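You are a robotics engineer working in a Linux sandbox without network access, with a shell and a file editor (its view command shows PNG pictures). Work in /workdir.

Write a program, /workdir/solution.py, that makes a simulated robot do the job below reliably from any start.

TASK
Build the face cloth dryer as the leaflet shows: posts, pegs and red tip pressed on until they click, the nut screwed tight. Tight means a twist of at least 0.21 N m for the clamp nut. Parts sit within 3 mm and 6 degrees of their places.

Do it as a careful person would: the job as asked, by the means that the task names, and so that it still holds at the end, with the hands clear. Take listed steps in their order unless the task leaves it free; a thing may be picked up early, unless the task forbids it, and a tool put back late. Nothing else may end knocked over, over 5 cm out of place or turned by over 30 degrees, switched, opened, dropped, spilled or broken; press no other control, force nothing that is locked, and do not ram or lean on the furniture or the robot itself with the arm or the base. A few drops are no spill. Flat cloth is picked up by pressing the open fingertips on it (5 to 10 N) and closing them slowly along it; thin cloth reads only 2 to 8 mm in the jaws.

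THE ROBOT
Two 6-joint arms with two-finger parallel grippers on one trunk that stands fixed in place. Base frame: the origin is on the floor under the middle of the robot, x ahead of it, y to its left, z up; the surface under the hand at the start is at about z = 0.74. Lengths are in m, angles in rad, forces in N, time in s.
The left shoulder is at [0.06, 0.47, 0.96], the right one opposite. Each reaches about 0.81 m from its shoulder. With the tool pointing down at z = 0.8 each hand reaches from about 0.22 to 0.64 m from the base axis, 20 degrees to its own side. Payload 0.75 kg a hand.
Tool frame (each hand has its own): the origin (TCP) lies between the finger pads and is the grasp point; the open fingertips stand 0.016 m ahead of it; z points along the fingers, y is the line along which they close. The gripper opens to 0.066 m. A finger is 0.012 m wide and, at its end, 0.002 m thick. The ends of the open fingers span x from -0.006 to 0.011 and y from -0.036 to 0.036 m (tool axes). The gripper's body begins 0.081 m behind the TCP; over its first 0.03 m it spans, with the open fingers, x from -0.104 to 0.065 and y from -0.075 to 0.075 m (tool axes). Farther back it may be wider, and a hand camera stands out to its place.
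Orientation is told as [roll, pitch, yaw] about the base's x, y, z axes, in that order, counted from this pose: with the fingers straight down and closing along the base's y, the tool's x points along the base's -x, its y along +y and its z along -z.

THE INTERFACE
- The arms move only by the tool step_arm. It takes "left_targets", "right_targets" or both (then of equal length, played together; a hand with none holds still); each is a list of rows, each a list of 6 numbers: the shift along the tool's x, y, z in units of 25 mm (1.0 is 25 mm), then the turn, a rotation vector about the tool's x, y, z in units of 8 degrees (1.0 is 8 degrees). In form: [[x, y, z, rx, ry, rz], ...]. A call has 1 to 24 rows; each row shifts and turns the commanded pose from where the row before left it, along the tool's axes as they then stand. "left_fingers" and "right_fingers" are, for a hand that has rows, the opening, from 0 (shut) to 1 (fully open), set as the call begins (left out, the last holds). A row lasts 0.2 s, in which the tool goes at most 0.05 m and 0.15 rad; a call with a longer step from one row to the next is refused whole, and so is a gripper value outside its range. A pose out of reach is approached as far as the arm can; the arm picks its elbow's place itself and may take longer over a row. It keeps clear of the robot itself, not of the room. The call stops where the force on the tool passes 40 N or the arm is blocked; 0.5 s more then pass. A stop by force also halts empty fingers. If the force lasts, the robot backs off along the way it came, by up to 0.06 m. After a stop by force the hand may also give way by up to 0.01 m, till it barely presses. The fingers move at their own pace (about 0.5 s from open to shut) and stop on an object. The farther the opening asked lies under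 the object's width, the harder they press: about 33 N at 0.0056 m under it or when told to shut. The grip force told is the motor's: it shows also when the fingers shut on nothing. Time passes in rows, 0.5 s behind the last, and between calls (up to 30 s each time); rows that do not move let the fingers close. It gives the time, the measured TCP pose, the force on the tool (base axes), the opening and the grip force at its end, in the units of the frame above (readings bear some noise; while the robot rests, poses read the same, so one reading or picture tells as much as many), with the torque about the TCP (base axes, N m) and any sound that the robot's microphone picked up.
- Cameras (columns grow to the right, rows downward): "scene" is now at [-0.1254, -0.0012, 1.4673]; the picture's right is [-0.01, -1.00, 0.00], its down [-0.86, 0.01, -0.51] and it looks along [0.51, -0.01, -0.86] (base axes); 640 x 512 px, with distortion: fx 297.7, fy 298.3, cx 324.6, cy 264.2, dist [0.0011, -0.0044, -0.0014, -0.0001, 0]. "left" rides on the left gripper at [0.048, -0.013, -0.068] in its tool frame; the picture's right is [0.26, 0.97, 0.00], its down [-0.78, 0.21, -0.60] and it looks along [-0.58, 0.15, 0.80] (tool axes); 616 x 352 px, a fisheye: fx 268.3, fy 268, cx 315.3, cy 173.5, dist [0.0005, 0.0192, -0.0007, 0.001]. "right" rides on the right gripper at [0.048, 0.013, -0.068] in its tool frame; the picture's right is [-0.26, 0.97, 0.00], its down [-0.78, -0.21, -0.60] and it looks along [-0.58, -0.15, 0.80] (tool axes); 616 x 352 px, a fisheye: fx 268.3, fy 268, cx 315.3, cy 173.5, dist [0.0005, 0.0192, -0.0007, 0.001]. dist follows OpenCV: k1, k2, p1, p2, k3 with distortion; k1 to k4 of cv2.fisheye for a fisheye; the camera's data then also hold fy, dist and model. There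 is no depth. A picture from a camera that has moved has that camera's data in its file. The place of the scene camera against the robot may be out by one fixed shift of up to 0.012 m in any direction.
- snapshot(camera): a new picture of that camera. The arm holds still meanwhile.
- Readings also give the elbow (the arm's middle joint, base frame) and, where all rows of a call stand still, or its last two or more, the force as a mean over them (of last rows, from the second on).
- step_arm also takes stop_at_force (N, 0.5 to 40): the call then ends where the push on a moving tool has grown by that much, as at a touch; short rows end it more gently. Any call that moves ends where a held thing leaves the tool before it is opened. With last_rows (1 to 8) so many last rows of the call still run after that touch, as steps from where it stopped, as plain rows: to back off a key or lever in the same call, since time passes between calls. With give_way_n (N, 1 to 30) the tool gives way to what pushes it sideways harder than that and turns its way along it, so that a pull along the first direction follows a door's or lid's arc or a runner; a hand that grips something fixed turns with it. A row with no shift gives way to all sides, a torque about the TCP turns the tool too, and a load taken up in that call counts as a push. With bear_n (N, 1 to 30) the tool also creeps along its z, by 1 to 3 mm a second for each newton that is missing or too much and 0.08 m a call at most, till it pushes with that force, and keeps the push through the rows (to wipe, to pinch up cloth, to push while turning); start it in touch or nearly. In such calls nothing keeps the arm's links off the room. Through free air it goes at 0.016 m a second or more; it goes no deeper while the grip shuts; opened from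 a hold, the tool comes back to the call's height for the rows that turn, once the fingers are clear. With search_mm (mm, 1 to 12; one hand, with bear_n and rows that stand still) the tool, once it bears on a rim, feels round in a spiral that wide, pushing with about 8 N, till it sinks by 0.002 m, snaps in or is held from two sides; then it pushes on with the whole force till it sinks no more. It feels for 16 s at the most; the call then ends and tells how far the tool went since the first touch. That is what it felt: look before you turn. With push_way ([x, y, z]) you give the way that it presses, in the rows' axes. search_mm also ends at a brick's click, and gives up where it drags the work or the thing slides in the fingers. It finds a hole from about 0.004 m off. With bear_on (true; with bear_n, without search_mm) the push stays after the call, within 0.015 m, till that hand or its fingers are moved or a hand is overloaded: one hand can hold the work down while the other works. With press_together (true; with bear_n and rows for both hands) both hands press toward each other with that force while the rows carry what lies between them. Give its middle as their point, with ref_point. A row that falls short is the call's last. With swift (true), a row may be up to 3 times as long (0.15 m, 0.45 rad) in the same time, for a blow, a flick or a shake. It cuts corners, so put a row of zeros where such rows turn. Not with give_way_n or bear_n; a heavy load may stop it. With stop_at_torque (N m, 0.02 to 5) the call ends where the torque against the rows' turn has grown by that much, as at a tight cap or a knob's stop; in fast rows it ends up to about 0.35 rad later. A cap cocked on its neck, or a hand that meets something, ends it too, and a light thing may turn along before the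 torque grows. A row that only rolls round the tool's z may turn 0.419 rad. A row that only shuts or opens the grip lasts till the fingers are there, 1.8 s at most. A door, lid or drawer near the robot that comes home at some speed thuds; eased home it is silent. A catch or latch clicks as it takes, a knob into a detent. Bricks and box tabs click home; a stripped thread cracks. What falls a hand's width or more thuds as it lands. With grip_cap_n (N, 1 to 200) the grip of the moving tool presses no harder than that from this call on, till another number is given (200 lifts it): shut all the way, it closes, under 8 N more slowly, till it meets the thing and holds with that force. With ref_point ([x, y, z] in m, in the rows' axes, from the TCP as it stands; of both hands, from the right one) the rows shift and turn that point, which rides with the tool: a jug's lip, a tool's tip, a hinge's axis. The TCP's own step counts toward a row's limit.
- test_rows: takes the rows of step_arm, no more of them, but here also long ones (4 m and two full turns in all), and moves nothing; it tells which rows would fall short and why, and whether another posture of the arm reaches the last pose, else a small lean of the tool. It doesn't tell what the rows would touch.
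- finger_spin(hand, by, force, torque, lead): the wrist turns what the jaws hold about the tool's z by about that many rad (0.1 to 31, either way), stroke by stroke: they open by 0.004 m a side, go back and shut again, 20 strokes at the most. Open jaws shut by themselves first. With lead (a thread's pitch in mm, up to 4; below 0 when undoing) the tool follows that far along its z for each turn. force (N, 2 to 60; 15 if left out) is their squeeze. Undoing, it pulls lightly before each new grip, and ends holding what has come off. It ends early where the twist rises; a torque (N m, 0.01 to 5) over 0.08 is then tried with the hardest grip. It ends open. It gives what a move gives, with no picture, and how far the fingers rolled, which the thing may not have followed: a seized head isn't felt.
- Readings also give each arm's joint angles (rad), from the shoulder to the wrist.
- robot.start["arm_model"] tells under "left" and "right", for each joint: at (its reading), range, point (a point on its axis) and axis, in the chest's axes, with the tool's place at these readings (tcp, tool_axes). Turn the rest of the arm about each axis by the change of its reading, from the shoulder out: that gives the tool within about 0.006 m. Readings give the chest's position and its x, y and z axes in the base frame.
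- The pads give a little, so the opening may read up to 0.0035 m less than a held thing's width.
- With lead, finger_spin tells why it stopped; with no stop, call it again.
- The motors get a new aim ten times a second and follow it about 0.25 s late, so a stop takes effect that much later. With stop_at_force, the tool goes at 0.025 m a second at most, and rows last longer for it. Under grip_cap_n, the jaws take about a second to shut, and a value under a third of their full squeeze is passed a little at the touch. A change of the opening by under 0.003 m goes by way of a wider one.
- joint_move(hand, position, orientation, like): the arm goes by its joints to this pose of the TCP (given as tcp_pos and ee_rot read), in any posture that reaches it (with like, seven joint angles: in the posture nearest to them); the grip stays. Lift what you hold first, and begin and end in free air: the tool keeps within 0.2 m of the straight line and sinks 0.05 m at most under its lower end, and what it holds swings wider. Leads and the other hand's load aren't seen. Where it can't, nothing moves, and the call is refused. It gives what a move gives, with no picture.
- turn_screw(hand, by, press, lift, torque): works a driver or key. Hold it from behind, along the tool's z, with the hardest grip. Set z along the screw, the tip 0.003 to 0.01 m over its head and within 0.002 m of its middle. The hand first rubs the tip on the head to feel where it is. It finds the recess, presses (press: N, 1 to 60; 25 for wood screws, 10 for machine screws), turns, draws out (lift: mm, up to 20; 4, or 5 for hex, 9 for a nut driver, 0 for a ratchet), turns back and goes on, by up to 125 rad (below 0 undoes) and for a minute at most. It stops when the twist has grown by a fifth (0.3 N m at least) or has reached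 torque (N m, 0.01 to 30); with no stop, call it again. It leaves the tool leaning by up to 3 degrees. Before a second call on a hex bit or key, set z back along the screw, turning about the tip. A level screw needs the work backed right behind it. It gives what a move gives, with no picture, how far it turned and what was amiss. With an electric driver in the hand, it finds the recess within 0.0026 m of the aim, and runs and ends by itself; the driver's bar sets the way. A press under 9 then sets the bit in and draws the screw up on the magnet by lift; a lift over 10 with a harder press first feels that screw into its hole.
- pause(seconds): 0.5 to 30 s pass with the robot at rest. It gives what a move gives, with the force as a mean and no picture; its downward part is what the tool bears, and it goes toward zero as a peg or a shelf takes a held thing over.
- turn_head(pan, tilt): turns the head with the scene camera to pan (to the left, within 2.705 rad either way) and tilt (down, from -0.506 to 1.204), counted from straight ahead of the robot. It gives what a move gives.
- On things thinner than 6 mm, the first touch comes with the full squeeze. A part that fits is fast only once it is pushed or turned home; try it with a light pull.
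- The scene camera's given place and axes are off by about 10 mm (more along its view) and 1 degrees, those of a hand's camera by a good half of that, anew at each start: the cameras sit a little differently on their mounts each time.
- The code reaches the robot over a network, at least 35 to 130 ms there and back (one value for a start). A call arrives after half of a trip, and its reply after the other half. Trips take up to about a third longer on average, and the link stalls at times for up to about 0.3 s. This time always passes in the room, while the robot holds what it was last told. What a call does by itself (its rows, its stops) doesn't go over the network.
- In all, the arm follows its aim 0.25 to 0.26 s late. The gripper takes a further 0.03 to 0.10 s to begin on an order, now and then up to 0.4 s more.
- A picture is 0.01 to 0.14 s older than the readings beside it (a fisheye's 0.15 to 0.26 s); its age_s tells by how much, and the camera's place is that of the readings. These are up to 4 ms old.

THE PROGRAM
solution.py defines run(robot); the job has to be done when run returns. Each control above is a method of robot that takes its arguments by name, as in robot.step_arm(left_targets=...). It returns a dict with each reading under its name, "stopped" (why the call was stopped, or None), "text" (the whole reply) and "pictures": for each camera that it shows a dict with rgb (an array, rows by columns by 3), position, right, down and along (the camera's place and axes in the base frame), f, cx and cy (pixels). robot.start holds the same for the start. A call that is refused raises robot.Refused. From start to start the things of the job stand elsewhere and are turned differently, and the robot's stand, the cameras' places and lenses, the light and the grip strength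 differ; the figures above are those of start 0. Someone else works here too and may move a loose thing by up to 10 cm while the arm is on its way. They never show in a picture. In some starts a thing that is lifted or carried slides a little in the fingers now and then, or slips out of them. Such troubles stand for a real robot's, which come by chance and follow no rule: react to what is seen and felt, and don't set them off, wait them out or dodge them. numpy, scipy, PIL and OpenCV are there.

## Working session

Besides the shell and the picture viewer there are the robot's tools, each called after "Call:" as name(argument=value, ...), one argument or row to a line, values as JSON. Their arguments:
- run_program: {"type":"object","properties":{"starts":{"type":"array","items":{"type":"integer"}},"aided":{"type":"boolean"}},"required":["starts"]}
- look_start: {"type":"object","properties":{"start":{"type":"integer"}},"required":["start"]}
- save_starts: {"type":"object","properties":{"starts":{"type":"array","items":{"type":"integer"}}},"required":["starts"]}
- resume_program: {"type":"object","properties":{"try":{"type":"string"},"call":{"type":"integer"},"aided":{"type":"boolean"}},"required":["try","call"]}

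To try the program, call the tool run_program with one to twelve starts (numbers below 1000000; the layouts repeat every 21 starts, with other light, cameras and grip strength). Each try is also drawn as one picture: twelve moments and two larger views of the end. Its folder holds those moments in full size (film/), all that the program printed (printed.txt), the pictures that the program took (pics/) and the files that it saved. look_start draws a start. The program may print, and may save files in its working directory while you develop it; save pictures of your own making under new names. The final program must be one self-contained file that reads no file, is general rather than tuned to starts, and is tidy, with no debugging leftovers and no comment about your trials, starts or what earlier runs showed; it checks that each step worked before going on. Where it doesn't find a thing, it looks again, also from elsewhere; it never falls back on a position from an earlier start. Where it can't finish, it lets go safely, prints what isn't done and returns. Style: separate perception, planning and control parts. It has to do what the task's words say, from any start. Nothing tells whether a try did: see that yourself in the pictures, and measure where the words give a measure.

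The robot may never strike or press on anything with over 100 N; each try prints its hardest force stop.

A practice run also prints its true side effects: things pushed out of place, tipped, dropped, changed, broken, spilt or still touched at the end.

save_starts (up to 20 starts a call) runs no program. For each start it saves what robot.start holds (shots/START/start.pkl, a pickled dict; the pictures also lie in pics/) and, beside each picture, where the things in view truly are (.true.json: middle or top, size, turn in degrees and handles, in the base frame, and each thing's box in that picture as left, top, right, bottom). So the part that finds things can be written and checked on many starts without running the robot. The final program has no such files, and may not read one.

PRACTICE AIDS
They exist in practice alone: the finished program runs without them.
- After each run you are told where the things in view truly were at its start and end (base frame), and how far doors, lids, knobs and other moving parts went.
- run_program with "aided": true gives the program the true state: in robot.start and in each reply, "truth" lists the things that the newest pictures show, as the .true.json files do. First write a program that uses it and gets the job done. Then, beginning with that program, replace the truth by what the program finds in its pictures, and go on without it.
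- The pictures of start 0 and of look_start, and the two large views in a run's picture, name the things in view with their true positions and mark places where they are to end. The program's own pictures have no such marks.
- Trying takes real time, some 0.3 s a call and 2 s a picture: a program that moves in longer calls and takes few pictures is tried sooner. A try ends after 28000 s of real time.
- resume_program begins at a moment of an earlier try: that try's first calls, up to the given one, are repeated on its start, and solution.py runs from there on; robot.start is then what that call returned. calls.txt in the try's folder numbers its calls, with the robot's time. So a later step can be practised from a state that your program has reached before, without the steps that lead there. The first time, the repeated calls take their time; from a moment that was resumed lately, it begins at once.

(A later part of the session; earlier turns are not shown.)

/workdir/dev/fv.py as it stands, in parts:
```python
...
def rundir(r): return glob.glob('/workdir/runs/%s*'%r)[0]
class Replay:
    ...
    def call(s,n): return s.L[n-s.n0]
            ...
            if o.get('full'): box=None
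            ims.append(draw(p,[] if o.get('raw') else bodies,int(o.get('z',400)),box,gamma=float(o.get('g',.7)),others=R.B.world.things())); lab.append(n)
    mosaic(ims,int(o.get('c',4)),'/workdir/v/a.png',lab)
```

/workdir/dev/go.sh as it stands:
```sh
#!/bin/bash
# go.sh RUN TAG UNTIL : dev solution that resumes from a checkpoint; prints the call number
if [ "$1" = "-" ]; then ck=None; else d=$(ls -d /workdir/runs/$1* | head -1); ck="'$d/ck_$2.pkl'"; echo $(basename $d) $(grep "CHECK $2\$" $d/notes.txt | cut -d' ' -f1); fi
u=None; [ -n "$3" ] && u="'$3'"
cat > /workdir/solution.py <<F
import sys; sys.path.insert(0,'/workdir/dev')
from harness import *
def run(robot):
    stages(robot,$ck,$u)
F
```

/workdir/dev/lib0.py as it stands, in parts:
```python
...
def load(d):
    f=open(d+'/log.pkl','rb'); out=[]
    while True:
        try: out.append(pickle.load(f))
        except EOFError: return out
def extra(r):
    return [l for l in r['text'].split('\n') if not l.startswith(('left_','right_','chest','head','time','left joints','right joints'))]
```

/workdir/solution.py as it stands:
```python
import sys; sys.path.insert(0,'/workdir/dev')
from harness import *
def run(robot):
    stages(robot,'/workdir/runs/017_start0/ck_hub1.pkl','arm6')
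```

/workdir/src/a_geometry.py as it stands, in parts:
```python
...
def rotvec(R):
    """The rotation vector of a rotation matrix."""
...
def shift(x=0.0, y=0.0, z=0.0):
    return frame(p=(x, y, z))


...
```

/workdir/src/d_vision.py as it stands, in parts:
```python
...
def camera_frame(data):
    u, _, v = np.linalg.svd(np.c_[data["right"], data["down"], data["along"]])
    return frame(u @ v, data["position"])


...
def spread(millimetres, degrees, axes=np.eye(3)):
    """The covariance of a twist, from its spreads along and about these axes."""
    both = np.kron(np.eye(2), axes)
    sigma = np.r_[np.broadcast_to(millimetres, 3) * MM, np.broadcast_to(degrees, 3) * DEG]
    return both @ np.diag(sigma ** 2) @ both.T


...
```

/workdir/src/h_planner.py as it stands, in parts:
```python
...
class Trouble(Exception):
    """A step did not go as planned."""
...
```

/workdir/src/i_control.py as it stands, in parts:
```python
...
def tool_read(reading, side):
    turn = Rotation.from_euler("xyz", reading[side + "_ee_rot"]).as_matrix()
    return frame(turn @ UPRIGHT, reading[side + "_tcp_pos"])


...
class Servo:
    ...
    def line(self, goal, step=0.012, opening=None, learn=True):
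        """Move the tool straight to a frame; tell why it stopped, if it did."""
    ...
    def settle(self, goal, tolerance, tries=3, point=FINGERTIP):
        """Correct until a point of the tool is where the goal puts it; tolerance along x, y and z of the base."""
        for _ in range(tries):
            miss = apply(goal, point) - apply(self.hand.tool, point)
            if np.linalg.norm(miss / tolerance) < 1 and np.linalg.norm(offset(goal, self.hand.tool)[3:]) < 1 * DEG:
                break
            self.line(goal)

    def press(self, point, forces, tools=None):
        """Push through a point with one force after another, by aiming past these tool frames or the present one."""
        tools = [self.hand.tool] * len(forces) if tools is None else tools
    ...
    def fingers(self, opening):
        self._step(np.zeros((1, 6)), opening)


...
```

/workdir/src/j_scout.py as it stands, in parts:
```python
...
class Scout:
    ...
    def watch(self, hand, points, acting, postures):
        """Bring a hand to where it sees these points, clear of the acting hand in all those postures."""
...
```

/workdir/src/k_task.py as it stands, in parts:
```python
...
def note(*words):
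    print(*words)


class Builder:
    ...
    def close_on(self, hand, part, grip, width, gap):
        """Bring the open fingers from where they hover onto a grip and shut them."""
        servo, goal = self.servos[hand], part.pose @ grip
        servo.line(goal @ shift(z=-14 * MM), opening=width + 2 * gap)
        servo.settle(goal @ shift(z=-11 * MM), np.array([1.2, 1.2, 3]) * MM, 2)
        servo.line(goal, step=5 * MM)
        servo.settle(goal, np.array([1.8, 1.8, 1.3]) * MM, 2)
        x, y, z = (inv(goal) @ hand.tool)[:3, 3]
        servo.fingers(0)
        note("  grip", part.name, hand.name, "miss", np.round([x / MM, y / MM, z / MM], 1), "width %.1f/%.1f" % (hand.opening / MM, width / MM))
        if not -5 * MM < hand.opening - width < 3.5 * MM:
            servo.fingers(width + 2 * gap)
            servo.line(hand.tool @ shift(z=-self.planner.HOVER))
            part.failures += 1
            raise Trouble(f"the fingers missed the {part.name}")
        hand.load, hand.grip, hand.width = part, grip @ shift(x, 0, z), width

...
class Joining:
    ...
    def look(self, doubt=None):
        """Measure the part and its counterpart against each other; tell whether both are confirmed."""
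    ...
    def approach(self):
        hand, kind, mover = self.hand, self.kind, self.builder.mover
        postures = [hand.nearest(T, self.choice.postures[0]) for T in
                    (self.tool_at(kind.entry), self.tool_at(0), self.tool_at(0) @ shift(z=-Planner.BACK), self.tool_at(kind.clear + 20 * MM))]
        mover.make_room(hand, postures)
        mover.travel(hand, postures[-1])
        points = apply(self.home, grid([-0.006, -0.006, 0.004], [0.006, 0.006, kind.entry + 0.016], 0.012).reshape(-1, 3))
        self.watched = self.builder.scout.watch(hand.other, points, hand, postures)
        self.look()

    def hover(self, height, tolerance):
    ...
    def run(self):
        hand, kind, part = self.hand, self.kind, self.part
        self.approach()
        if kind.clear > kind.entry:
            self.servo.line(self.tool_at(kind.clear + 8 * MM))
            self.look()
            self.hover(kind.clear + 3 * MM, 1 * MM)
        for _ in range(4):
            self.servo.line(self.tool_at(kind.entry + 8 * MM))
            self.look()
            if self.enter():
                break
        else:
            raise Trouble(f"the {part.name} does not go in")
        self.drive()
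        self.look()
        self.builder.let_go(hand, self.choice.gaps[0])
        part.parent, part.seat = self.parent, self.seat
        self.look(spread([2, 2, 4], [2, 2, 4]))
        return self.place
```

```bash
cd /workdir; python - <<'E'
p='dev/lib0.py'; s=open(p).read()
s=s.replace("'left joints','right joints'))]","'left joints','right joints','stops so far'))]")
s=s.replace("return [l for l","return [l[:110] for l")
open(p,'w').write(s)
p='src/i_control.py'; s=open(p).read()
s=s.replace('''                break
            self.line(goal)

''','''                break
            if self.line(goal):
                raise Trouble(f"the {self.hand.name} hand is blocked")

''')
open(p,'w').write(s)
p='src/k_task.py'; s=open(p).read()
old=s[s.index("        servo.line(goal @ shift(z=-14 * MM), opening"):s.index("        hand.load, hand.grip, hand.width = part")]
new='''        try:
            for back, step, tolerance in ((12, 12, [1.2, 1.2, 3]), (0, 5, [1.8, 1.8, 1.3])):
                if servo.line(goal @ shift(z=-back * MM), step * MM, width + 2 * gap if back else None):
                    raise Trouble(f"the fingers are blocked on their way to the {part.name}")
                servo.settle(goal @ shift(z=-back * MM), np.array(tolerance) * MM, 2)
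            x, y, z = (inv(goal) @ hand.tool)[:3, 3]
            servo.fingers(0)
            note("  grip", part.name, hand.name, "miss", np.round([x / MM, y / MM, z / MM], 1), "width %.1f/%.1f" % (hand.opening / MM, width / MM))
            if not -5 * MM < hand.opening - width < 3.5 * MM:
                raise Trouble(f"the fingers missed the {part.name}")
        except Trouble:
            part.failures += 1
            servo.fingers(max(width, hand.opening) + 2 * gap)
            servo.line(hand.tool @ shift(z=-self.planner.HOVER))
            raise
'''
s=s.replace(old,new)
s=s.replace('''        self.watched = self.builder.scout.watch(hand.other, points, hand, postures)
        self.look()
''','''        self.watched = self.builder.scout.watch(hand.other, points, hand, postures)
        assert self.look()
''')
s=s.replace('''        self.look(spread([2, 2, 4], [2, 2, 4]))
''','''        assert self.look(spread([2, 2, 4], [2, 2, 4]))
''')
open(p,'w').write(s)
E
dev/go.sh 017 coupler1 arm6
```

```text
017_start0 [224
```

Call:
resume_program(
  try="017_start0",
  call=224,
)

```text
start 0: the program ran to its end; ended at 1375 s after 629 calls; force stops 0; side effects: dryer arm3 is still touched; picture: runs/019_start0/film.png
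truly, at the start (base frame, m): dryer foot middle [0.587, -0.046, 0.758], turned -85.0 degrees; drip dish middle [0.577, 0.288, 0.757], turned 2.0 degrees; arm hub middle [0.663, 0.113, 0.766], turned 81.0 degrees; dryer arm middle [0.403, -0.279, 0.753], turned -86.0 degrees; dryer arm middle [0.343, -0.253, 0.745], turned 91.0 degrees; dryer arm middle [0.451, -0.291, 0.753], turned 148.0 degrees; dryer arm middle [0.319, -0.477, 0.742], turned -56.0 degrees; dryer arm middle [0.621, -0.257, 0.753], turned -68.0 degrees; dryer arm middle [0.404, -0.095, 0.745], turned -131.0 degrees; hub cover middle [0.467, 0.147, 0.756], turned 58.0 degrees; short post middle [0.468, 0.335, 0.814], turned -90.0 degrees; post coupler middle [0.416, 0.026, 0.759], turned -106.0 degrees; threaded post middle [0.468, 0.275, 0.829], turned -90.0 degrees; hanging peg middle [0.628, -0.379, 0.755], turned 73.0 degrees; hanging peg middle [0.558, -0.197, 0.747], turned 14.0 degrees; hanging peg middle [0.625, -0.2, 0.747], turned 67.0 degrees
truly, at the end (base frame, m): dryer foot middle [0.403, -0.124, 0.758], turned -79.0 degrees; drip dish middle [0.402, -0.123, 0.761], turned 36.0 degrees; arm hub middle [0.403, -0.124, 1.002], turned 40.0 degrees; dryer arm middle [0.46, -0.075, 1.005], turned 40.0 degrees; dryer arm middle [0.416, -0.198, 1.005], turned -80.0 degrees; dryer arm middle [0.345, -0.172, 1.005], turned -140.0 degrees; dryer arm middle [0.434, 0.078, 1.107], turned -8.0 degrees; dryer arm middle [0.62, -0.257, 0.753], turned -67.0 degrees; dryer arm middle [0.331, -0.098, 1.005], turned 160.0 degrees; hub cover middle [0.467, 0.147, 0.756], turned 58.0 degrees; short post middle [0.403, -0.124, 0.821], turned -19.0 degrees; post coupler middle [0.403, -0.124, 0.89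], turned -83.0 degrees; threaded post middle [0.403, -0.124, 0.973], turned -20.0 degrees; hanging peg middle [0.627, -0.378, 0.755], turned 73.0 degrees; hanging peg middle [0.558, -0.197, 0.747], turned 14.0 degrees; hanging peg middle [0.675, -0.33, 0.754], turned 32.0 degrees
trying again: there is no free way for the right arm
trying again: there is no free way for the right arm
trying again: the arm does not go in
trying again: the arm does not go in
trying again: the arm does not go in
trying again: the right arm cannot reach there
trying again: the fingers missed the arm
trying again: the fingers missed the arm
trying again: the fingers missed the arm
trying again: the fingers missed the arm
trying again: the fingers missed the arm
Traceback (most recent call last):
  File "/workdir/dev/harness.py", line 63, in stages
    B.add(name,open_places(B,name)); tag=name.replace(' ','')+str(sum(p.parent is not None for p in W.parts[name])); B.save(tag)
    ~~~~~^^^^^^^^^^^^^^^^^^^^^^^^^^
  File "/workdir/src/k_task.py", line 259, in add
    raise Trouble(f"the {name} could not be joined")
core.Trouble: the arm could not be joined
```

```bash
cd /workdir; cut -c1-170 runs/019_start0/notes.txt | head -150
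```

```text
[224 355s 2c]  pick threaded post 0.37 left [[0.2, 0.28], [0.2, 0.28], [0.2, 0.28]]
[230 366s 2c]   look threaded post 0.83 [-0.6 -1.4  0.6 -0.9  0.4 -0.3]
[235 372s 2c]   grip threaded post left miss [ 1.1 -0.1  1.3] width 18.2/19.0
[236 374s 2c]   direct 0.20 handover 1.86
[242 388s 3c]   joint [0.84 0.89] [-0.1  1.9  0.3  0.7  0.5  1.4] [ 1.5 -2.3 -3.2  0.7 -0.8  0.1] astray [-1.2 -6.4 26.3 -1.9 -0.7  1.1]
[245 389s 3c]   joint [0.84 0.86] [ 1.2 -0.1  0.1 -0.2 -0.1 -0.2] [-0.4  0.2 -0.1  0.3  0.2  1.7] astray [-0.2  0.4 15.6 -0.   0.2 -2.1]
[251 396s 3c]   before [ 0.5  1.1 20.9  0.1 -0.3  0.1]
[252 399s 3c]   lower  [ 0.2  2.7 16.9  0.6 -0.1  0. ]
[253 403s 3c]   stir   [ 0.2  2.3 16.9  0.8 -0.2  0. ]
[254 407s 3c]   stir   [-0.5  0.9 16.9  0.9 -0.1 -0.2]
[257 408s 3c]   joint [0.81 0.86] [ 1.7 -0.  -0.6  0.   0.  -0.3] [ 0.4  0.2 -0.1 -0.  -0.2  0.5] astray [-2.  -0.8 20.1 -0.7 -0.2 -0.7]
[260 412s 3c]   before [ 0.5  0.3 18.5 -0.3 -0.2 -0.2]
[261 414s 3c]   lower  [ 1.   1.9 15.4  0.3  0.1 -0.4]
[262 418s 3c]   stir   [ 1.  -0.5 11.8  0.   0.1 -0.1]
[263 419s 3c]       step_arm ['heard: snap']
[263 419s 3c]   drive  [ 1.  -0.1 -0.3 -0.1  0.1 -0.2]
[266 420s 4c]   joint [0.86 0.79] [1.1 0.3 0.8 0.9 0.7 0.1] [-0.2 -0.1  0.4  0.5  0.7 -1. ] astray [-0.2 -0.5  0.3 -0.8  0.3  0.9]
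[270 424s 4c]   joint [0.91 0.93] [ 0.4 -0.9  0.1 -1.  -0.8  0.1] [ 0.4 -0.9 -0.4 -0.6 -0.5  0.6] astray [-0.1 -0.2  0.7 -0.3  0.3  0.3]
[270 424s 4c] CHECK threadedpost1
[270 424s 4c]  pick hub 0.95 left [[0.27, 0.06]]
[276 431s 5c]   look hub 0.90 [ 1.9  0.3 -0.7  0.2 -0.2  0.5]
[281 438s 5c]   grip hub left miss [0.3 0.1 0.3] width 27.1/28.0
[291 454s 5c]   joint [0.75 0.89] [ 1.5 -0.8 -0.2  0.1 -0.2 -1. ] [ 1.6 -1.4 -1.8 -0.2 -0.2 -1.3] astray [ 1.4 -0.1 84.1  0.1 -1.1  0.5]
[294 456s 6c]   joint [0.76 0.91] [ 1.3 -0.4 -0.2 -0.  -0.1  0.1] [ 0.4  0.5 -0.5 -0.3  0.1 -0.1] astray [-0.7  1.4 68.5  0.1 -1.3  0.3]
[301 462s 6c]   joint [0.79 0.87] [ 1.6 -0.6 -0.3 -0.  -0.1  0.2] [-0.4  0.6 -0.7 -0.1  0.3 -0.1] astray [-2.2 -1.3 42.9 -0.4  0.1  0.3]
[303 465s 6c]   before [-0.2  0.2 36.4 -0.1 -0.1 -0.1]
[304 467s 6c]   lower  [-2.2 -0.1 36.3  0.3  0.8  0.1]
[305 471s 6c]   stir   [-1.   0.4 36.2  0.   0.4  0.1]
[306 475s 6c]   stir   [-0.9  0.7 36.3 -0.1  0.7 -0.1]
[309 476s 6c]   joint [0.78 0.94] [ 1.4 -0.7 -0.5  0.1 -0.1 -0.1] [-1.4 -1.9  0.5 -0.1 -0.1  0.4] astray [ 1.9 -2.1 35.8  0.2 -0.8 -0.8]
[313 481s 6c]   before [-0.4  0.4 36.5  0.1 -0.2  0. ]
[314 483s 6c]   lower  [-1.8 -0.9 35.8  0.7  0.9  0.6]
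[315 487s 6c]   stir   [ 0.2 -0.8 35.6  0.1  0.5  0.4]
[316 492s 6c]   stir   [ 0.3 -1.6 36.  -0.1  0.7  0.1]
[319 492s 7c]   joint [0.78 0.95] [ 1.6 -0.6 -0.2 -0.1  0.   0.3] [-0.1 -0.3  0.6  0.1  0.  -0.1] astray [ 0.3 -3.2 37.  -0.1 -0.5  0.4]
[321 495s 7c]   before [ 0.1 -0.3 36.8 -0.1 -0.1 -0.1]
[322 497s 7c]   lower  [-0.9 -0.8 35.2  0.4  1.1  0.4]
[323 501s 7c]   stir   [ 0.3 -0.  35.3 -0.1  0.2  0.2]
[324 506s 7c]   stir   [ 1.  -2.2 35.4 -0.2  0.4  0.3]
[327 507s 7c]   joint [0.78 0.95] [ 1.6 -0.7 -0.3 -0.   0.   0. ] [ 0.1 -0.  -0.2 -0.  -0.1  0.3] astray [-0.6 -2.1 38.1  0.  -0.5 -0.4]
[330 510s 7c]   before [ 0.6 -0.2 37.2  0.2 -0.2  0.1]
[331 512s 7c]   lower  [-1.  -0.6 35.1  0.5  0.6  0.3]
[332 516s 7c]   stir   [ 1.7  2.4 24.5 -0.2 -0.8 -0.4]
[333 519s 7c]   drive  [-0.6  1.   1.6  0.  -0.3 -0.2]
[334 520s 7c]   press  4 [-0.8  1.   1.5  0.  -0.2 -0.2]
[337 521s 7c]   joint [0.81 0.9 ] [ 1.9 -0.8 -0.3 -0.1  0.1  0.5] [ 0.9 -0.3  1.1  0.6 -0.1  0.4] astray [-0.4  0.1  0.2  0.2  0.5 -0.2]
[341 524s 8c]   joint [0.8  0.84] [-1.   2.  -0.   0.  -0.2  1.1] [-1.3  1.2  0.  -0.5  0.1  0.2] astray [-0.4  0.   0.2 -0.2  0.   0.7]
[341 524s 8c] CHECK hub1
[341 524s 10c]  pick arm 1.60 right [[1.41, 0.32], [1.41, 0.32], [1.41, 0.32]]
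[343 530s 10c]   look arm 0.82 [-0.9 -0.2  0.2 -1.2 -0.3  1.7]
[349 538s 10c]   grip arm right miss [-2.6  0.1 -1.6] width 8.5/9.9
[350 540s 10c]   direct 1.48 handover 2.48
[359 560s 12c]   joint [0.8  0.89] [-0.3 -1.1  0.4 -1.3 -0.4  1.4] [ 0.8  1.9  2.7 -0.1  0.4  0.2] astray [ 0.4  2.3 33.4  1.2  0.9  1.1]
[362 562s 12c]   joint [0.79 0.89] [-0.4 -2.2  0.   1.2 -0.1 -0.6] [-0.1 -0.1 -0.1  0.5 -0.2 -0. ] astray [-1.6  0.  23.9 -0.3 -0.3 -0.4]
[368 568s 12c]   before [ 0.8 -0.1 18.4  0.2 -0.2  0.1]
[369 570s 12c]   lower  [ 1.5  1.6 15.9 -0.9  0.7  0.1]
[370 575s 12c]   stir   [ 2.5 -0.8 15.3 -0.5  0.6  0.4]
[371 579s 12c]   stir   [ 1.6 -1.3  9.4  0.4  0.2  0.4]
[372 580s 12c]   drive  [ 1.1 -0.9  0.1  0.2  0.1  0.2]
[373 582s 12c]   press  4 [ 1.4 -1.1 -0.3  0.1  0.3  0.2]
[376 583s 13c]   joint [0.72 0.8 ] [ 0.9 -0.5 -0.1  0.4 -0.6  0.5] [ 1.6 -1.2 -0.3 -1.2 -1.2  0.6] astray [ 1.7 -1.7  0.7 -1.1 -0.8  0.1]
[380 586s 13c]   joint [0.82 0.83] [-0.5 -1.   0.5 -4.1 -0.1 -1.8] [-0.8  1.3  0.4  0.6  0.1 -0.4] astray [ 0.8  0.4  0.6  3.4  1.  -1.2]
[380 586s 13c] CHECK arm1
[380 586s 14c]  pick arm 1.69 right [[1.43, 0.32], [1.43, 0.32], [1.43, 0.32]]
[386 596s 14c]   look arm 0.83 [-0.1  0.5  2.  -1.4 -1.5  0.2]
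[389 600s 14c]   grip arm right miss [ 0.3 -0.   0.6] width 9.0/9.9
[390 602s 14c]   direct 1.54 handover 2.48
[395 610s 15c]   joint [0.81 0.84] [-0.8  1.1 -0.1  1.6  1.   1.1] [-1.5  0.7  0.2 -0.2  0.1 -0.9] astray [ 0.3 -0.8 32.9 -1.8 -0.   1.8]
[398 612s 15c]   joint [0.78 0.85] [-0.1  0.4  0.1  0.6  0.7  0.4] [-0.2  0.6 -0.5  0.4  0.1  0. ] astray [ 0.2 -1.4 21.6 -0.3 -1.1  0.6]
[403 618s 15c]   before [-0.2  0.5 18.1  0.1  0.3 -0.1]
[404 619s 15c]   lower  [ 0.1 -0.2 10.9  0.1  0.4 -0.1]
[405 621s 15c]   drive  [ 0.5 -0.1  0.6 -0.   0.3  0.1]
[406 622s 15c]   press  4 [ 0.8 -0.   0.   0.1  0.   0.1]
[409 623s 15c]   joint [0.84 0.69] [-0.5  2.9  0.5  2.3  0.8  0. ] [ 1.6  1.9 -0.1  0.9 -0.4  1.2] astray [ 1.2 -2.9  1.1 -1.7 -0.  -1. ]
[413 626s 16c]   joint [0.84 0.72] [ 0.2 -1.4 -0.1  3.4  0.3 -0.1] [-1.  -0.5 -0.5 -0.1  0.5 -0.6] astray [ 1.  -1.3  1.2 -4.3  2.3 -0.6]
[413 626s 16c] CHECK arm2
[413 626s 16c]  pick arm 2.62 right [[1.43, 0.34], [1.43, 0.34], [1.43, 0.34]]
[417 635s 17c]   look arm 0.79 [-0.7  0.8 -0.2 -1.   0.1 -2.2]
[422 641s 17c]   grip arm right miss [-0.9  0.5  0.3] width 9.0/9.9
[423 643s 17c]   direct inf handover 2.50
[433 666s 18c]   meet arm 0.71 [-0.9 -0.9  0.4 -2.1 -0.1  0.2]
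[439 673s 18c]   grip arm left miss [ 0.8 -0.   0.9] width 8.9/8.6
[441 676s 18c]   direct inf handover 1.56
[447 692s 19c]   meet arm 0.61 [-3.   0.5  5.5  1.  -1.   0.2]
[452 699s 19c]   grip arm right miss [-3.5 -2.   1.5] width 8.8/8.6
[454 702s 19c]   direct 0.42 handover 2.45
[455 706s 20c] !! trying again: there is no free way for the right arm
[455 706s 20c]   direct 0.42 handover 2.45
[455 706s 21c] !! trying again: there is no free way for the right arm
[455 706s 21c]   direct 0.42 handover 2.45
[463 724s 22c]   joint [0.76 0.76] [ 0.1  0.5 -7.8  2.7 -5.4  1.1] [-0.6 -2.4  0.1 -0.  -0.2 -0.2] astray [-2.6  0.2 26.8  5.4  1.6  1.6]
[466 726s 23c]   joint [0.66 0.76] [-2.3 -1.4  0.6  0.9 -2.3 -0.3] [-0.6 -0.2  0.6 -0.2  0.1  0.1] astray [ 0.5 -2.  23.   2.7  0.8 -0.5]
[470 731s 23c]   before [-0.  -0.1 20.6  0.   0.  -0.1]
[471 733s 23c]   lower  [-0.7  0.7 15.2  0.8  0.4  0.1]
[472 737s 23c]   stir   [-0.2  0.6 14.8  0.6  0.3 -0.1]
[473 741s 23c]   stir   [ 1.7  1.6 12.7  0.5  0.1 -0.5]
[476 742s 23c]   joint [0.73 0.74] [-1.8  2.4  1.1  0.8  2.9 -0.2] [-0.1  0.4 -0.4 -0.2  0.5 -4.6] astray [-2.6  0.9 24.5 -2.1  1.4  4.4]
[479 746s 23c]   before [-0.5 -0.4 19.2 -0.1  0.   0. ]
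[480 748s 23c]   lower  [ 0.5 -0.1 15.9  0.5  0.3  0.1]
[481 752s 23c]   stir   [ 0.5  0.5 15.4  0.7  0.3 -0.1]
[482 756s 23c]   stir   [ 0.4  1.2 15.6  0.7  0.4  0. ]
[485 757s 23c]   joint [0.63 0.79] [-2.   0.2 -0.5  0.1  0.1  0.3] [ 0.2  0.1 -0.3  0.1  0.   1.6] astray [-1.4 -1.7 22.8 -0.1  0.  -1.3]
[487 760s 23c]   before [ 0.1  0.5 18.3 -0.2 -0.   0.1]
[488 762s 23c]   lower  [ 0.1  0.5 15.8  0.4  0.3  0.1]
[489 766s 23c]   stir   [ 0.3  1.1 15.3  0.4  0.3 -0.1]
[490 770s 23c]   stir   [-0.   1.3 15.3  0.5  0.2 -0.1]
[493 772s 24c]   joint [0.68 0.75] [-2.1  1.2  1.   0.7  0.1  0. ] [-0.   0.1  0.6  0.1 -0.1  1.1] astray [-2.5  0.  23.  -0.3  0.5 -1.2]
[499 778s 24c]   before [ 0.7 -1.1 16.5 -0.3 -0.2 -0.1]
[500 780s 24c]   lower  [ 0.2  2.  15.5  0.7  0.5 -0.1]
[501 784s 24c]   stir   [ 0.2  1.  15.   0.5  0.2 -0.2]
[502 788s 24c]   stir   [ 0.6  0.4 15.4  0.4  0.1 -0.1]
[502 788s 24c] !! trying again: the arm does not go in
[502 788s 24c]   direct 0.26 handover 2.46
[512 805s 25c]   joint [0.52 0.81] [-1.8 -0.9 -0.7 -0.8  0.1 -0. ] [-0.2 -0.4 -0.5 -0.3  0.2 -0.6] astray [-1.1 -0.7 34.6  0.2 -0.6  0.4]
[515 806s 25c]   joint [0.48 0.83] [-1.8 -1.2 -1.6 -1.   0.2 -0.2] [ 0.2  0.   0.2  0.2 -0.1  0. ] astray [ 0.  -1.4 18.8 -1.  -1.8 -0.2]
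[521 813s 25c]   before [-0.2 -0.4 19.   0.1 -0.1 -0. ]
[522 815s 25c]   lower  [-0.1  0.9 14.   0.7  0.4 -0. ]
[523 820s 25c]   stir   [ 0.6 -0.4 14.2  0.   0.  -0.2]
[524 824s 25c]   stir   [ 2.   1.3 13.1  0.1 -0.1 -0.5]
[527 825s 25c]   joint [0.46 0.83] [-2.1 -0.3  0.4  0.4  0.   0.1] [-0.3  0.1 -0.1  0.2  0.2 -0.5] astray [-1.  -0.5 24.8  0.2  0.2  0.4]
[533 832s 25c]   before [-1.2  0.1 15.4 -0.2 -0.1  0.1]
[534 833s 25c]   lower  [-0.4 -0.4 14.5  0.6  0.6  0. ]
[535 838s 25c]   stir   [-0.   0.9 14.7  0.2  0.2 -0. ]
[536 842s 25c]   stir   [ 0.9  0.6 14.3  0.3  0.  -0.3]
[539 843s 26c]   joint [0.54 0.82] [-1.5 -3.1 -0.5  0.9  0.1  0.5] [ 0.2  0.1  0.3  0.1 -0.3  1.5] astray [ 2.6 -1.9 21.8 -0.4  0.8 -1. ]
[544 849s 26c]   before [-0.5 -0.2 18.2 -0.1 -0.1 -0.2]
[545 851s 26c]   lower  [ 0.7  0.3 14.   0.5  0.3  0.2]
[546 855s 26c]   stir   [ 0.1  0.9 14.   0.3  0.  -0.2]
[547 859s 26c]   stir   [-0.5 -0.4 14.1  0.  -0.1 -0.3]
[550 860s 26c]   joint [0.54 0.81] [-2.   0.4 -0.8  0.6  0.7  0.1] [-0.  -0.  -0.1 -0.3 -0.3 -0.1] astray [-2.3  1.  23.1 -0.8  0.9  0.2]
[553 864s 26c]   before [ 0.4  0.3 18.5 -0.  -0.1  0.1]
[554 866s 26c]   lower  [ 0.6 -0.4 13.4  0.5  0.2  0.2]
[555 870s 26c]   stir   [-0.3  0.8 13.3  0.2  0.1 -0. ]
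[556 874s 26c]   stir   [-0.4  0.2 13.6 -0.1 -0.  -0.1]
[556 874s 26c] !! trying again: the arm does not go in
[556 874s 26c]   direct inf handover 2.46
[565 893s 27c]   meet arm 0.61 [-7.5  0.6 -1.7  0.2 -0.8 -0.7]
[570 900s 27c]   grip arm left miss [-0.7  0.2  0.4] width 9.3/9.9
[572 903s 27c]   direct 1.44 handover 1.83
[581 921s 28c]   joint [0.74 0.83] [-2.5 -6.7  0.9 -0.8 -0.6 -0.2] [-0.4 -1.4 -0.9  0.1 -0.2  0. ] astray [-5.7 -7.6 35.7 -0.6  0.2 -0.2]
[584 923s 28c]   joint [0.66 0.82] [ 0.4 -1.8  0.7 -0.1  0.1 -0.2] [-0.  -0.   0.1  0.  -0.  -0.2] astray [-1.1 -2.7 22.7  0.3  0.4  0.2]
[585 924s 28c]   before [-0.1  0.6 18.8  0.4 -0.1  0.1]
[586 926s 28c]   lower  [ 0.3  0.3  6.3  0.1 -0.1 -0.1]
[587 927s 28c]   drive  [ 0.3 -0.2 -1.2  0.1 -0.1 -0.1]
[588 929s 28c]   press  4 [ 1.4 -0.2 -1.7  0.3  0.  -0.1]
[591 930s 28c]   joint [0.8  0.86] [ 0.1 -1.2  0.4 -2.  -1.8 -0.2] [ 0.7  0.2 -0.5 -0.4  0.8 -1.8] astray [-0.2  0.  -0.4 -2.3 -0.9  1.5]
[595 933s 29c]   joint [0.56 0.87] [-0.8 -0.1  0.9 -1.   3.7  3.1] [-0.8 -2.8 -0.3 -0.   0.2  4.4] astray [ 1.5 -0.   0.9 -0.8  2.4  0.3]
[595 933s 29c] CHECK arm3
[595 933s 29c]  pick arm 2.62 right [[1.55, 0.34], [1.55, 0.34], [1.55, 0.34]]
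[598 940s 29c]   look arm 0.71 [-3.   0.7 -0.7  0.6  0.5 -0.9]
```

```bash
cd /workdir/dev; cat > t41.py <<'E'
from fv import *
for run in sys.argv[1:]:
  L=load(rundir(run)); last=None; D={'left':[], 'right':[]}
  for n,k,r in L:
    if 'left_tcp_pos' in r: last=r
    for h in D:
        if h in r.get('pictures',{}) and last:
            T=tool_read(last,h); C=camera_frame(r['pictures'][h]); D[h].append((T,C,'left_tcp_pos' in r))
  for h,d in D.items():
    A=np.vstack([np.c_[T[:3,:3],-np.eye(3)] for T,C,_ in d]); y=np.concatenate([C[:3,3]-T[:3,3] for T,C,_ in d])
    x=np.linalg.lstsq(A,y,rcond=None)[0]; res=(y-A@x).reshape(-1,3)
    M0=np.mean([(inv(T)@C)[:3,:3] for T,C,_ in d],0); rr=np.array([rotvec((inv(T)@C)[:3,:3]@M0.T) for T,C,_ in d])
    print(run,h,len(d),'m',x[:3]/MM,'b',x[3:]/MM,'res',res.std(0)/MM,np.median(np.abs(res),0)/MM,'rot',rr.std(0)/DEG, sum(a for _,_,a in d))
E
python t41.py 019 017 008_start21 008_start42; python - <<'E'
from fv import *
R=Replay('019'); r=R.call(242)[2]; print(r.keys(), r['text'][:300]); print({k:v for k,v in list(r['pictures'].values())[0].items() if k!='rgb'})
E
```

```text
019 left 61 m [ 47.549 -12.612 -67.82 ] b [-0.948  0.578 -1.028] res [0.167 0.159 0.14 ] [0.112 0.102 0.081] rot [0.06  0.065 0.047] 1
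019 right 63 m [ 47.547  12.616 -67.857] b [1.111 0.714 0.343] res [0.178 0.129 0.193] [0.121 0.082 0.1  ] rot [0.074 0.07  0.046] 0
017 left 27 m [ 47.572 -12.609 -67.603] b [-0.923  0.489 -1.202] res [0.149 0.159 0.185] [0.105 0.132 0.125] rot [0.05  0.069 0.038] 0
017 right 25 m [ 47.559  12.663 -67.881] b [1.024 0.696 0.358] res [0.16  0.217 0.159] [0.133 0.147 0.129] rot [0.038 0.039 0.038] 1
008_start21 left 1 m [ 24.146  -6.018 -34.272] b [ 23.85   6.45 -34.4 ] res [0. 0. 0.] [0. 0. 0.] rot [0. 0. 0.] 1
008_start21 right 70 m [ 47.528  12.576 -67.869] b [-0.876 -0.344  0.28 ] res [0.159 0.171 0.165] [0.11  0.109 0.129] rot [0.063 0.062 0.034] 1
008_start42 left 1 m [ 23.419  -6.44  -34.28 ] b [ 23.2    6.85 -34.35] res [0. 0. 0.] [0. 0. 0.] rot [0. 0. 0.] 1
008_start42 right 70 m [ 47.523  12.572 -67.743] b [0.57  0.722 0.13 ] res [0.173 0.139 0.143] [0.114 0.098 0.101] rot [0.044 0.051 0.035] 1
dict_keys(['stopped', 'text', 'taken', 'pictures']) taken
{'position': array([ 0.36 , -0.237,  0.998]), 'right': array([0.664, 0.349, 0.661]), 'down': array([ 0.649, -0.708, -0.278]), 'along': array([ 0.371,  0.614, -0.697]), 'f': 268.3, 'cx': 315.3, 'cy': 173.5, 'fy': 268.0, 'dist': array([ 0.001,  0.019, -0.001,  0.001]), 'model': 'fisheye', 'age_s': 0.224}
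```

```bash
cd /workdir; cut -c1-170 runs/019_start0/notes.txt | sed -n '151,260p' | grep -v -E "stir|lower|before"
```

```text
[605 949s 29c]   grip arm right miss [ 1.9 -0.6 -0.1] width 10.0/11.1
[606 951s 29c]   direct inf handover 2.50
[617 974s 31c]   meet arm 0.79 [-0.3 -2.2  2.4 -0.4 -1.6 -0.4]
[622 980s 31c]   grip arm left miss [ 0.7 -1.  -0.4] width 8.6/8.6
[624 983s 31c]   direct inf handover 1.56
[630 996s 31c]   meet arm 0.54 [ 1.8  0.8 -0.9 -2.1 -0.7 -0.4]
[635 1003s 31c]   grip arm right miss [ 0.8 -0.9 -0.1] width 8.9/8.6
[637 1006s 31c]   direct 0.16 handover 2.53
[646 1028s 32c]   joint [0.71 0.8 ] [-0.7 -1.7  0.6 -0.3 -0.6  0.8] [0.7 3.9 1.7 0.4 0.  0.6] astray [ 0.1 -4.4 30.4 -0.3 -1.4  0.3]
[649 1030s 32c]   joint [0.59 0.81] [-0.4 -1.  -1.6  1.8 -5.   0.1] [ 0.2  0.6 -0.9  0.1  0.  -0.1] astray [-2.6 -2.1 23.6  5.1  0.5  0.4]
[660 1047s 33c]   joint [0.64 0.78] [-1.6 -0.7 -0.9 -1.  -0.2 -0. ] [-0.3 -0.3  0.8 -0.  -0.1 -0.1] astray [-2.5  0.7 21.7 -0.1 -0.9  0.2]
[668 1061s 33c]   joint [0.52 0.81] [-2.7  0.8  3.2  1.2 -2.9 -0.1] [ 0.4 -0.2 -0.1 -0.3  0.1 -0.1] astray [-4.6 -0.7 25.1  3.2  0.9  0.3]
[678 1077s 34c]   joint [0.56 0.85] [-1.6  1.  -0.9  0.4  2.4  0.6] [-0.8  0.8 -0.2 -0.1  0.2 -0.8] astray [-1.9  0.9 22.6 -1.9  1.1  1.6]
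[686 1093s 34c] !! trying again: the arm does not go in
[686 1093s 34c]   direct 0.47 handover 2.53
[695 1112s 35c]   joint [0.69 0.79] [-2.3  2.6  0.6 -0.9  0.1 -0. ] [ 0.3 -0.4  0.1 -0.1  0.1 -0.9] astray [-6.   1.9 35.4  0.1 -0.7  1. ]
[698 1114s 35c]   joint [0.7  0.83] [-1.8  0.8  0.5 -0.7  0.3 -1.8] [ 0.  -0.   0.2  0.1  0.1 -0.1] astray [-4.1  0.7 20.1 -0.7 -1.  -1.5]
[710 1133s 36c]   joint [0.65 0.8 ] [-2.1 -0.3  0.1  0.3  0.5 -0. ] [-0.2  0.4  0.2  0.4 -0.1 -0.8] astray [-2.9  1.  20.9 -0.6  0.   0.8]
[722 1151s 36c]   joint [0.7  0.82] [-2.1  0.5 -0.  -0.1  0.3 -0. ] [ 0.  -0.1 -0.2  0.   0.2  0.2] astray [-3.  -0.  20.9 -0.   0.  -0.2]
[732 1170s 36c]   drive  [ 1.2  3.7  5.3  0.8  0.3 -0.8]
[733 1171s 36c]   press  4 [ 1.4  3.9  4.1  0.7  0.1 -0.8]
[736 1172s 36c]   joint [0.62 0.79] [-2.3  0.5 -0.5 -0.8  2.5  0.1] [-0.4  0.3 -0.4 -0.8  0.6 -0.4] astray [ 0.8  2.3  4.5 -1.1  0.3 -0.6]
[740 1175s 37c]   joint [0.72 0.82] [-3.2 -1.4 -2.8  2.   1.4  2.8] [ 0.3 -1.   0.4  0.1 -1.2  0.7] astray [ 0.6 -1.   1.2 -3.5  2.6  1.5]
[740 1175s 37c] CHECK arm4
[740 1175s 37c]  pick arm 2.90 right [[1.54, 0.38], [1.54, 0.38], [1.54, 0.38]]
[744 1184s 37c]   look arm 0.59 [ 4.3  0.5  0.3  2.2 -3.4 -2.4]
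[750 1192s 37c]   grip arm right miss [ 0.2 -0.5  1.1] width 9.0/9.9
[751 1193s 37c]   direct inf handover 2.55
[761 1219s 38c]   meet arm 0.53 [-1.5 -3.5  2.9  0.1 -3.2 -6.1]
[766 1226s 38c]   grip arm left miss [ 0.4  0.4 -0.8] width 9.4/8.6
[768 1229s 38c]   direct inf handover 1.60
[776 1246s 38c]   meet arm 0.56 [ 9.4 -2.5  3.5 -6.1  5.6 13.8]
[777 1247s 38c] !! trying again: the right arm cannot reach there
[777 1247s 39c]   direct inf handover 1.72
[784 1262s 39c]   meet arm 0.56 [ 3.1 -0.9  1.7 -2.3  0.7 -3.4]
[791 1270s 39c]   grip arm right miss [-2.8  1.1 -1.6] width 0.2/8.6
[793 1273s 39c] !! trying again: the fingers missed the arm
[793 1273s 39c]   direct inf handover 1.74
[801 1294s 40c]   meet arm 0.48 [ 0.9 -0.8  5.8  3.2 -0.8 -0.4]
[808 1303s 40c]   grip arm right miss [3.8 0.8 0. ] width 0.0/8.6
[810 1306s 40c] !! trying again: the fingers missed the arm
[810 1306s 40c]   direct inf handover 1.60
[817 1319s 40c]   meet arm 0.59 [ 1.2 -3.3  5.8 -1.1 -1.1 -5.7]
[822 1325s 40c]   grip arm right miss [-1.2 -1.   0.4] width 0.0/8.6
[824 1328s 40c] !! trying again: the fingers missed the arm
[824 1328s 40c]   direct inf handover 1.61
[828 1335s 40c]   meet arm 0.55 [ 4.9  4.   2.3  2.9 -5.8 -0.5]
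[835 1344s 40c]   grip arm right miss [-2.4  1.2  1.2] width 0.2/8.6
[837 1347s 40c] !! trying again: the fingers missed the arm
[837 1347s 41c]   direct inf handover 1.61
[844 1364s 41c]   meet arm 0.58 [-1.2 -0.7  3.6  0.9  0.8 -1. ]
[851 1372s 41c]   grip arm right miss [-1.4  2.   1.7] width 0.1/8.6
[853 1375s 41c] !! trying again: the fingers missed the arm
[853 1375s 41c] Traceback (most recent call last):
  File "/workdir/dev/harness.py", line 63, in stages
    B.add(name,open_places(B,name)); tag=name.replace(' ','')+str(sum(p.parent is not None for p in W.parts[name])); B.save(tag)
    ~~~~~^^^^^^^^^^^^^^^^^^^^^^^^^^
  File "/workdir/src/k_task.py", line 259, in add
    raise Trouble(f"the {name} could not be joined")
core.Trouble: the arm could not be joined
```

```bash
cd /workdir/dev; python fv.py 019 761 784 801 817 z=330 c=4 full=1 z=0.8 2>&1 | tail -3; sed -i "s/int(o.get('z',400))/float(o.get('z',400))/" fv.py; python fv.py 019 761 784 801 817 c=2 full=1 z=0.9
```

```text
    ims.append(draw(p,[] if o.get('raw') else bodies,int(o.get('z',400)),box,gamma=float(o.get('g',.7)),others=R.B.world.things())); lab.append(n)
                                                     ~~~^^^^^^^^^^^^^^^^
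ValueError: invalid literal for int() with base 10: '0.8'
```

View /workdir/v/a.png

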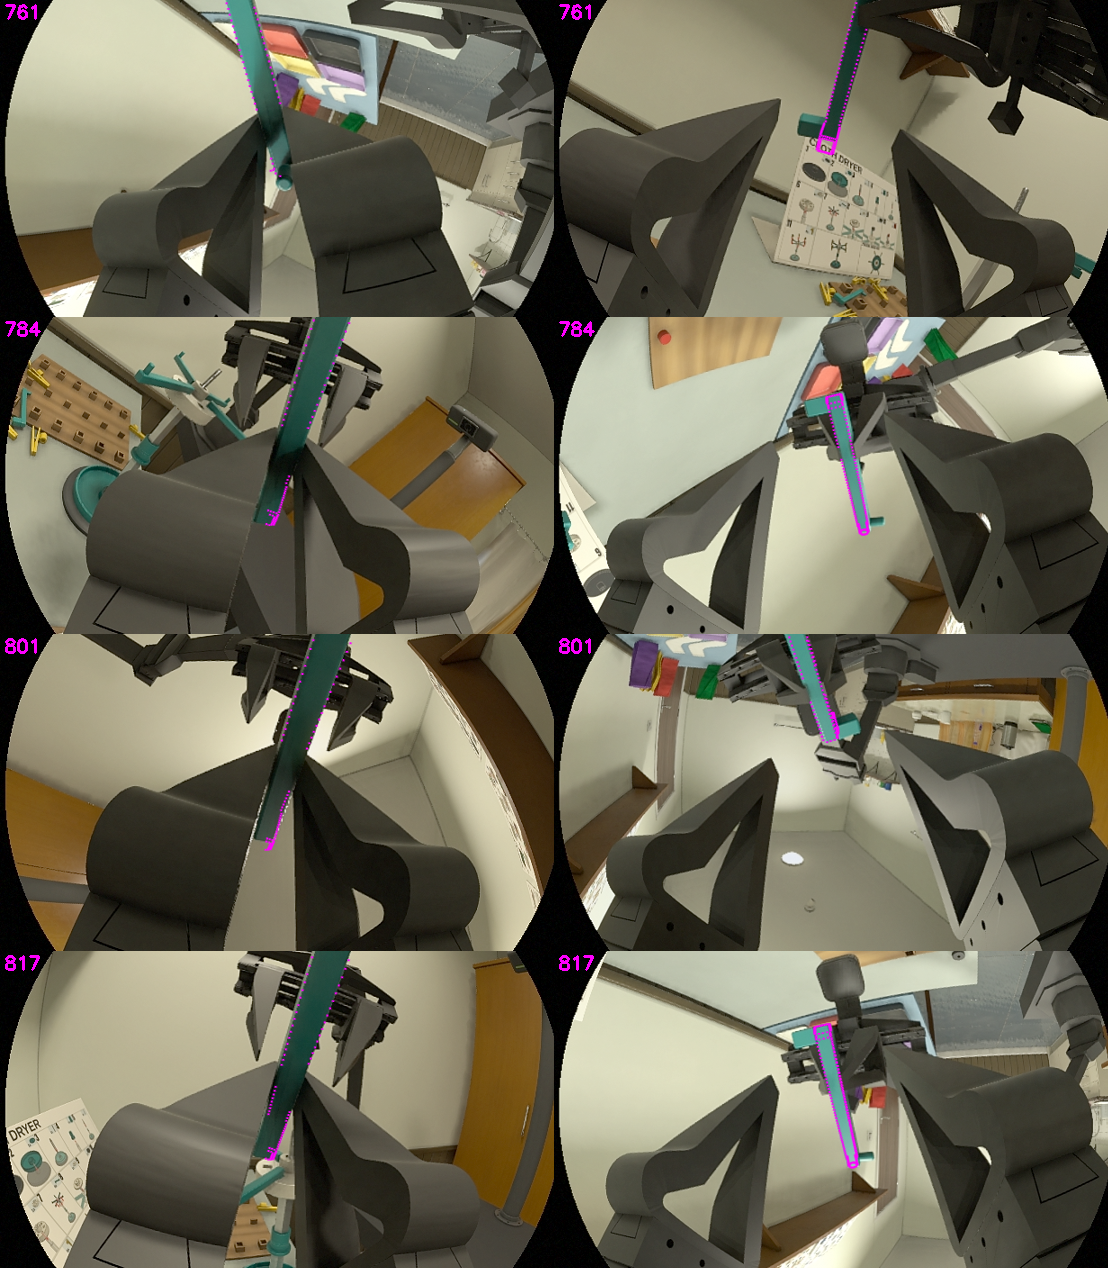

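```bash
cd /workdir/dev; python fv.py 019 744 598 417 z=420 c=3; cp ../v/a.png ../v/b.png;  python fv.py 019 744 598 417 z=420 c=3 raw=1 w=200 at=[45,0,0]; python - <<'E'
import cv2,numpy as np
a=cv2.imread('/workdir/v/b.png'); b=cv2.imread('/workdir/v/a.png'); w=max(a.shape[1],b.shape[1])
cv2.imwrite('/workdir/v/a.png',np.vstack([np.pad(x,((0,0),(0,w-x.shape[1]),(0,0))) for x in (a,b)]))
E
```

```text
(no output)
```

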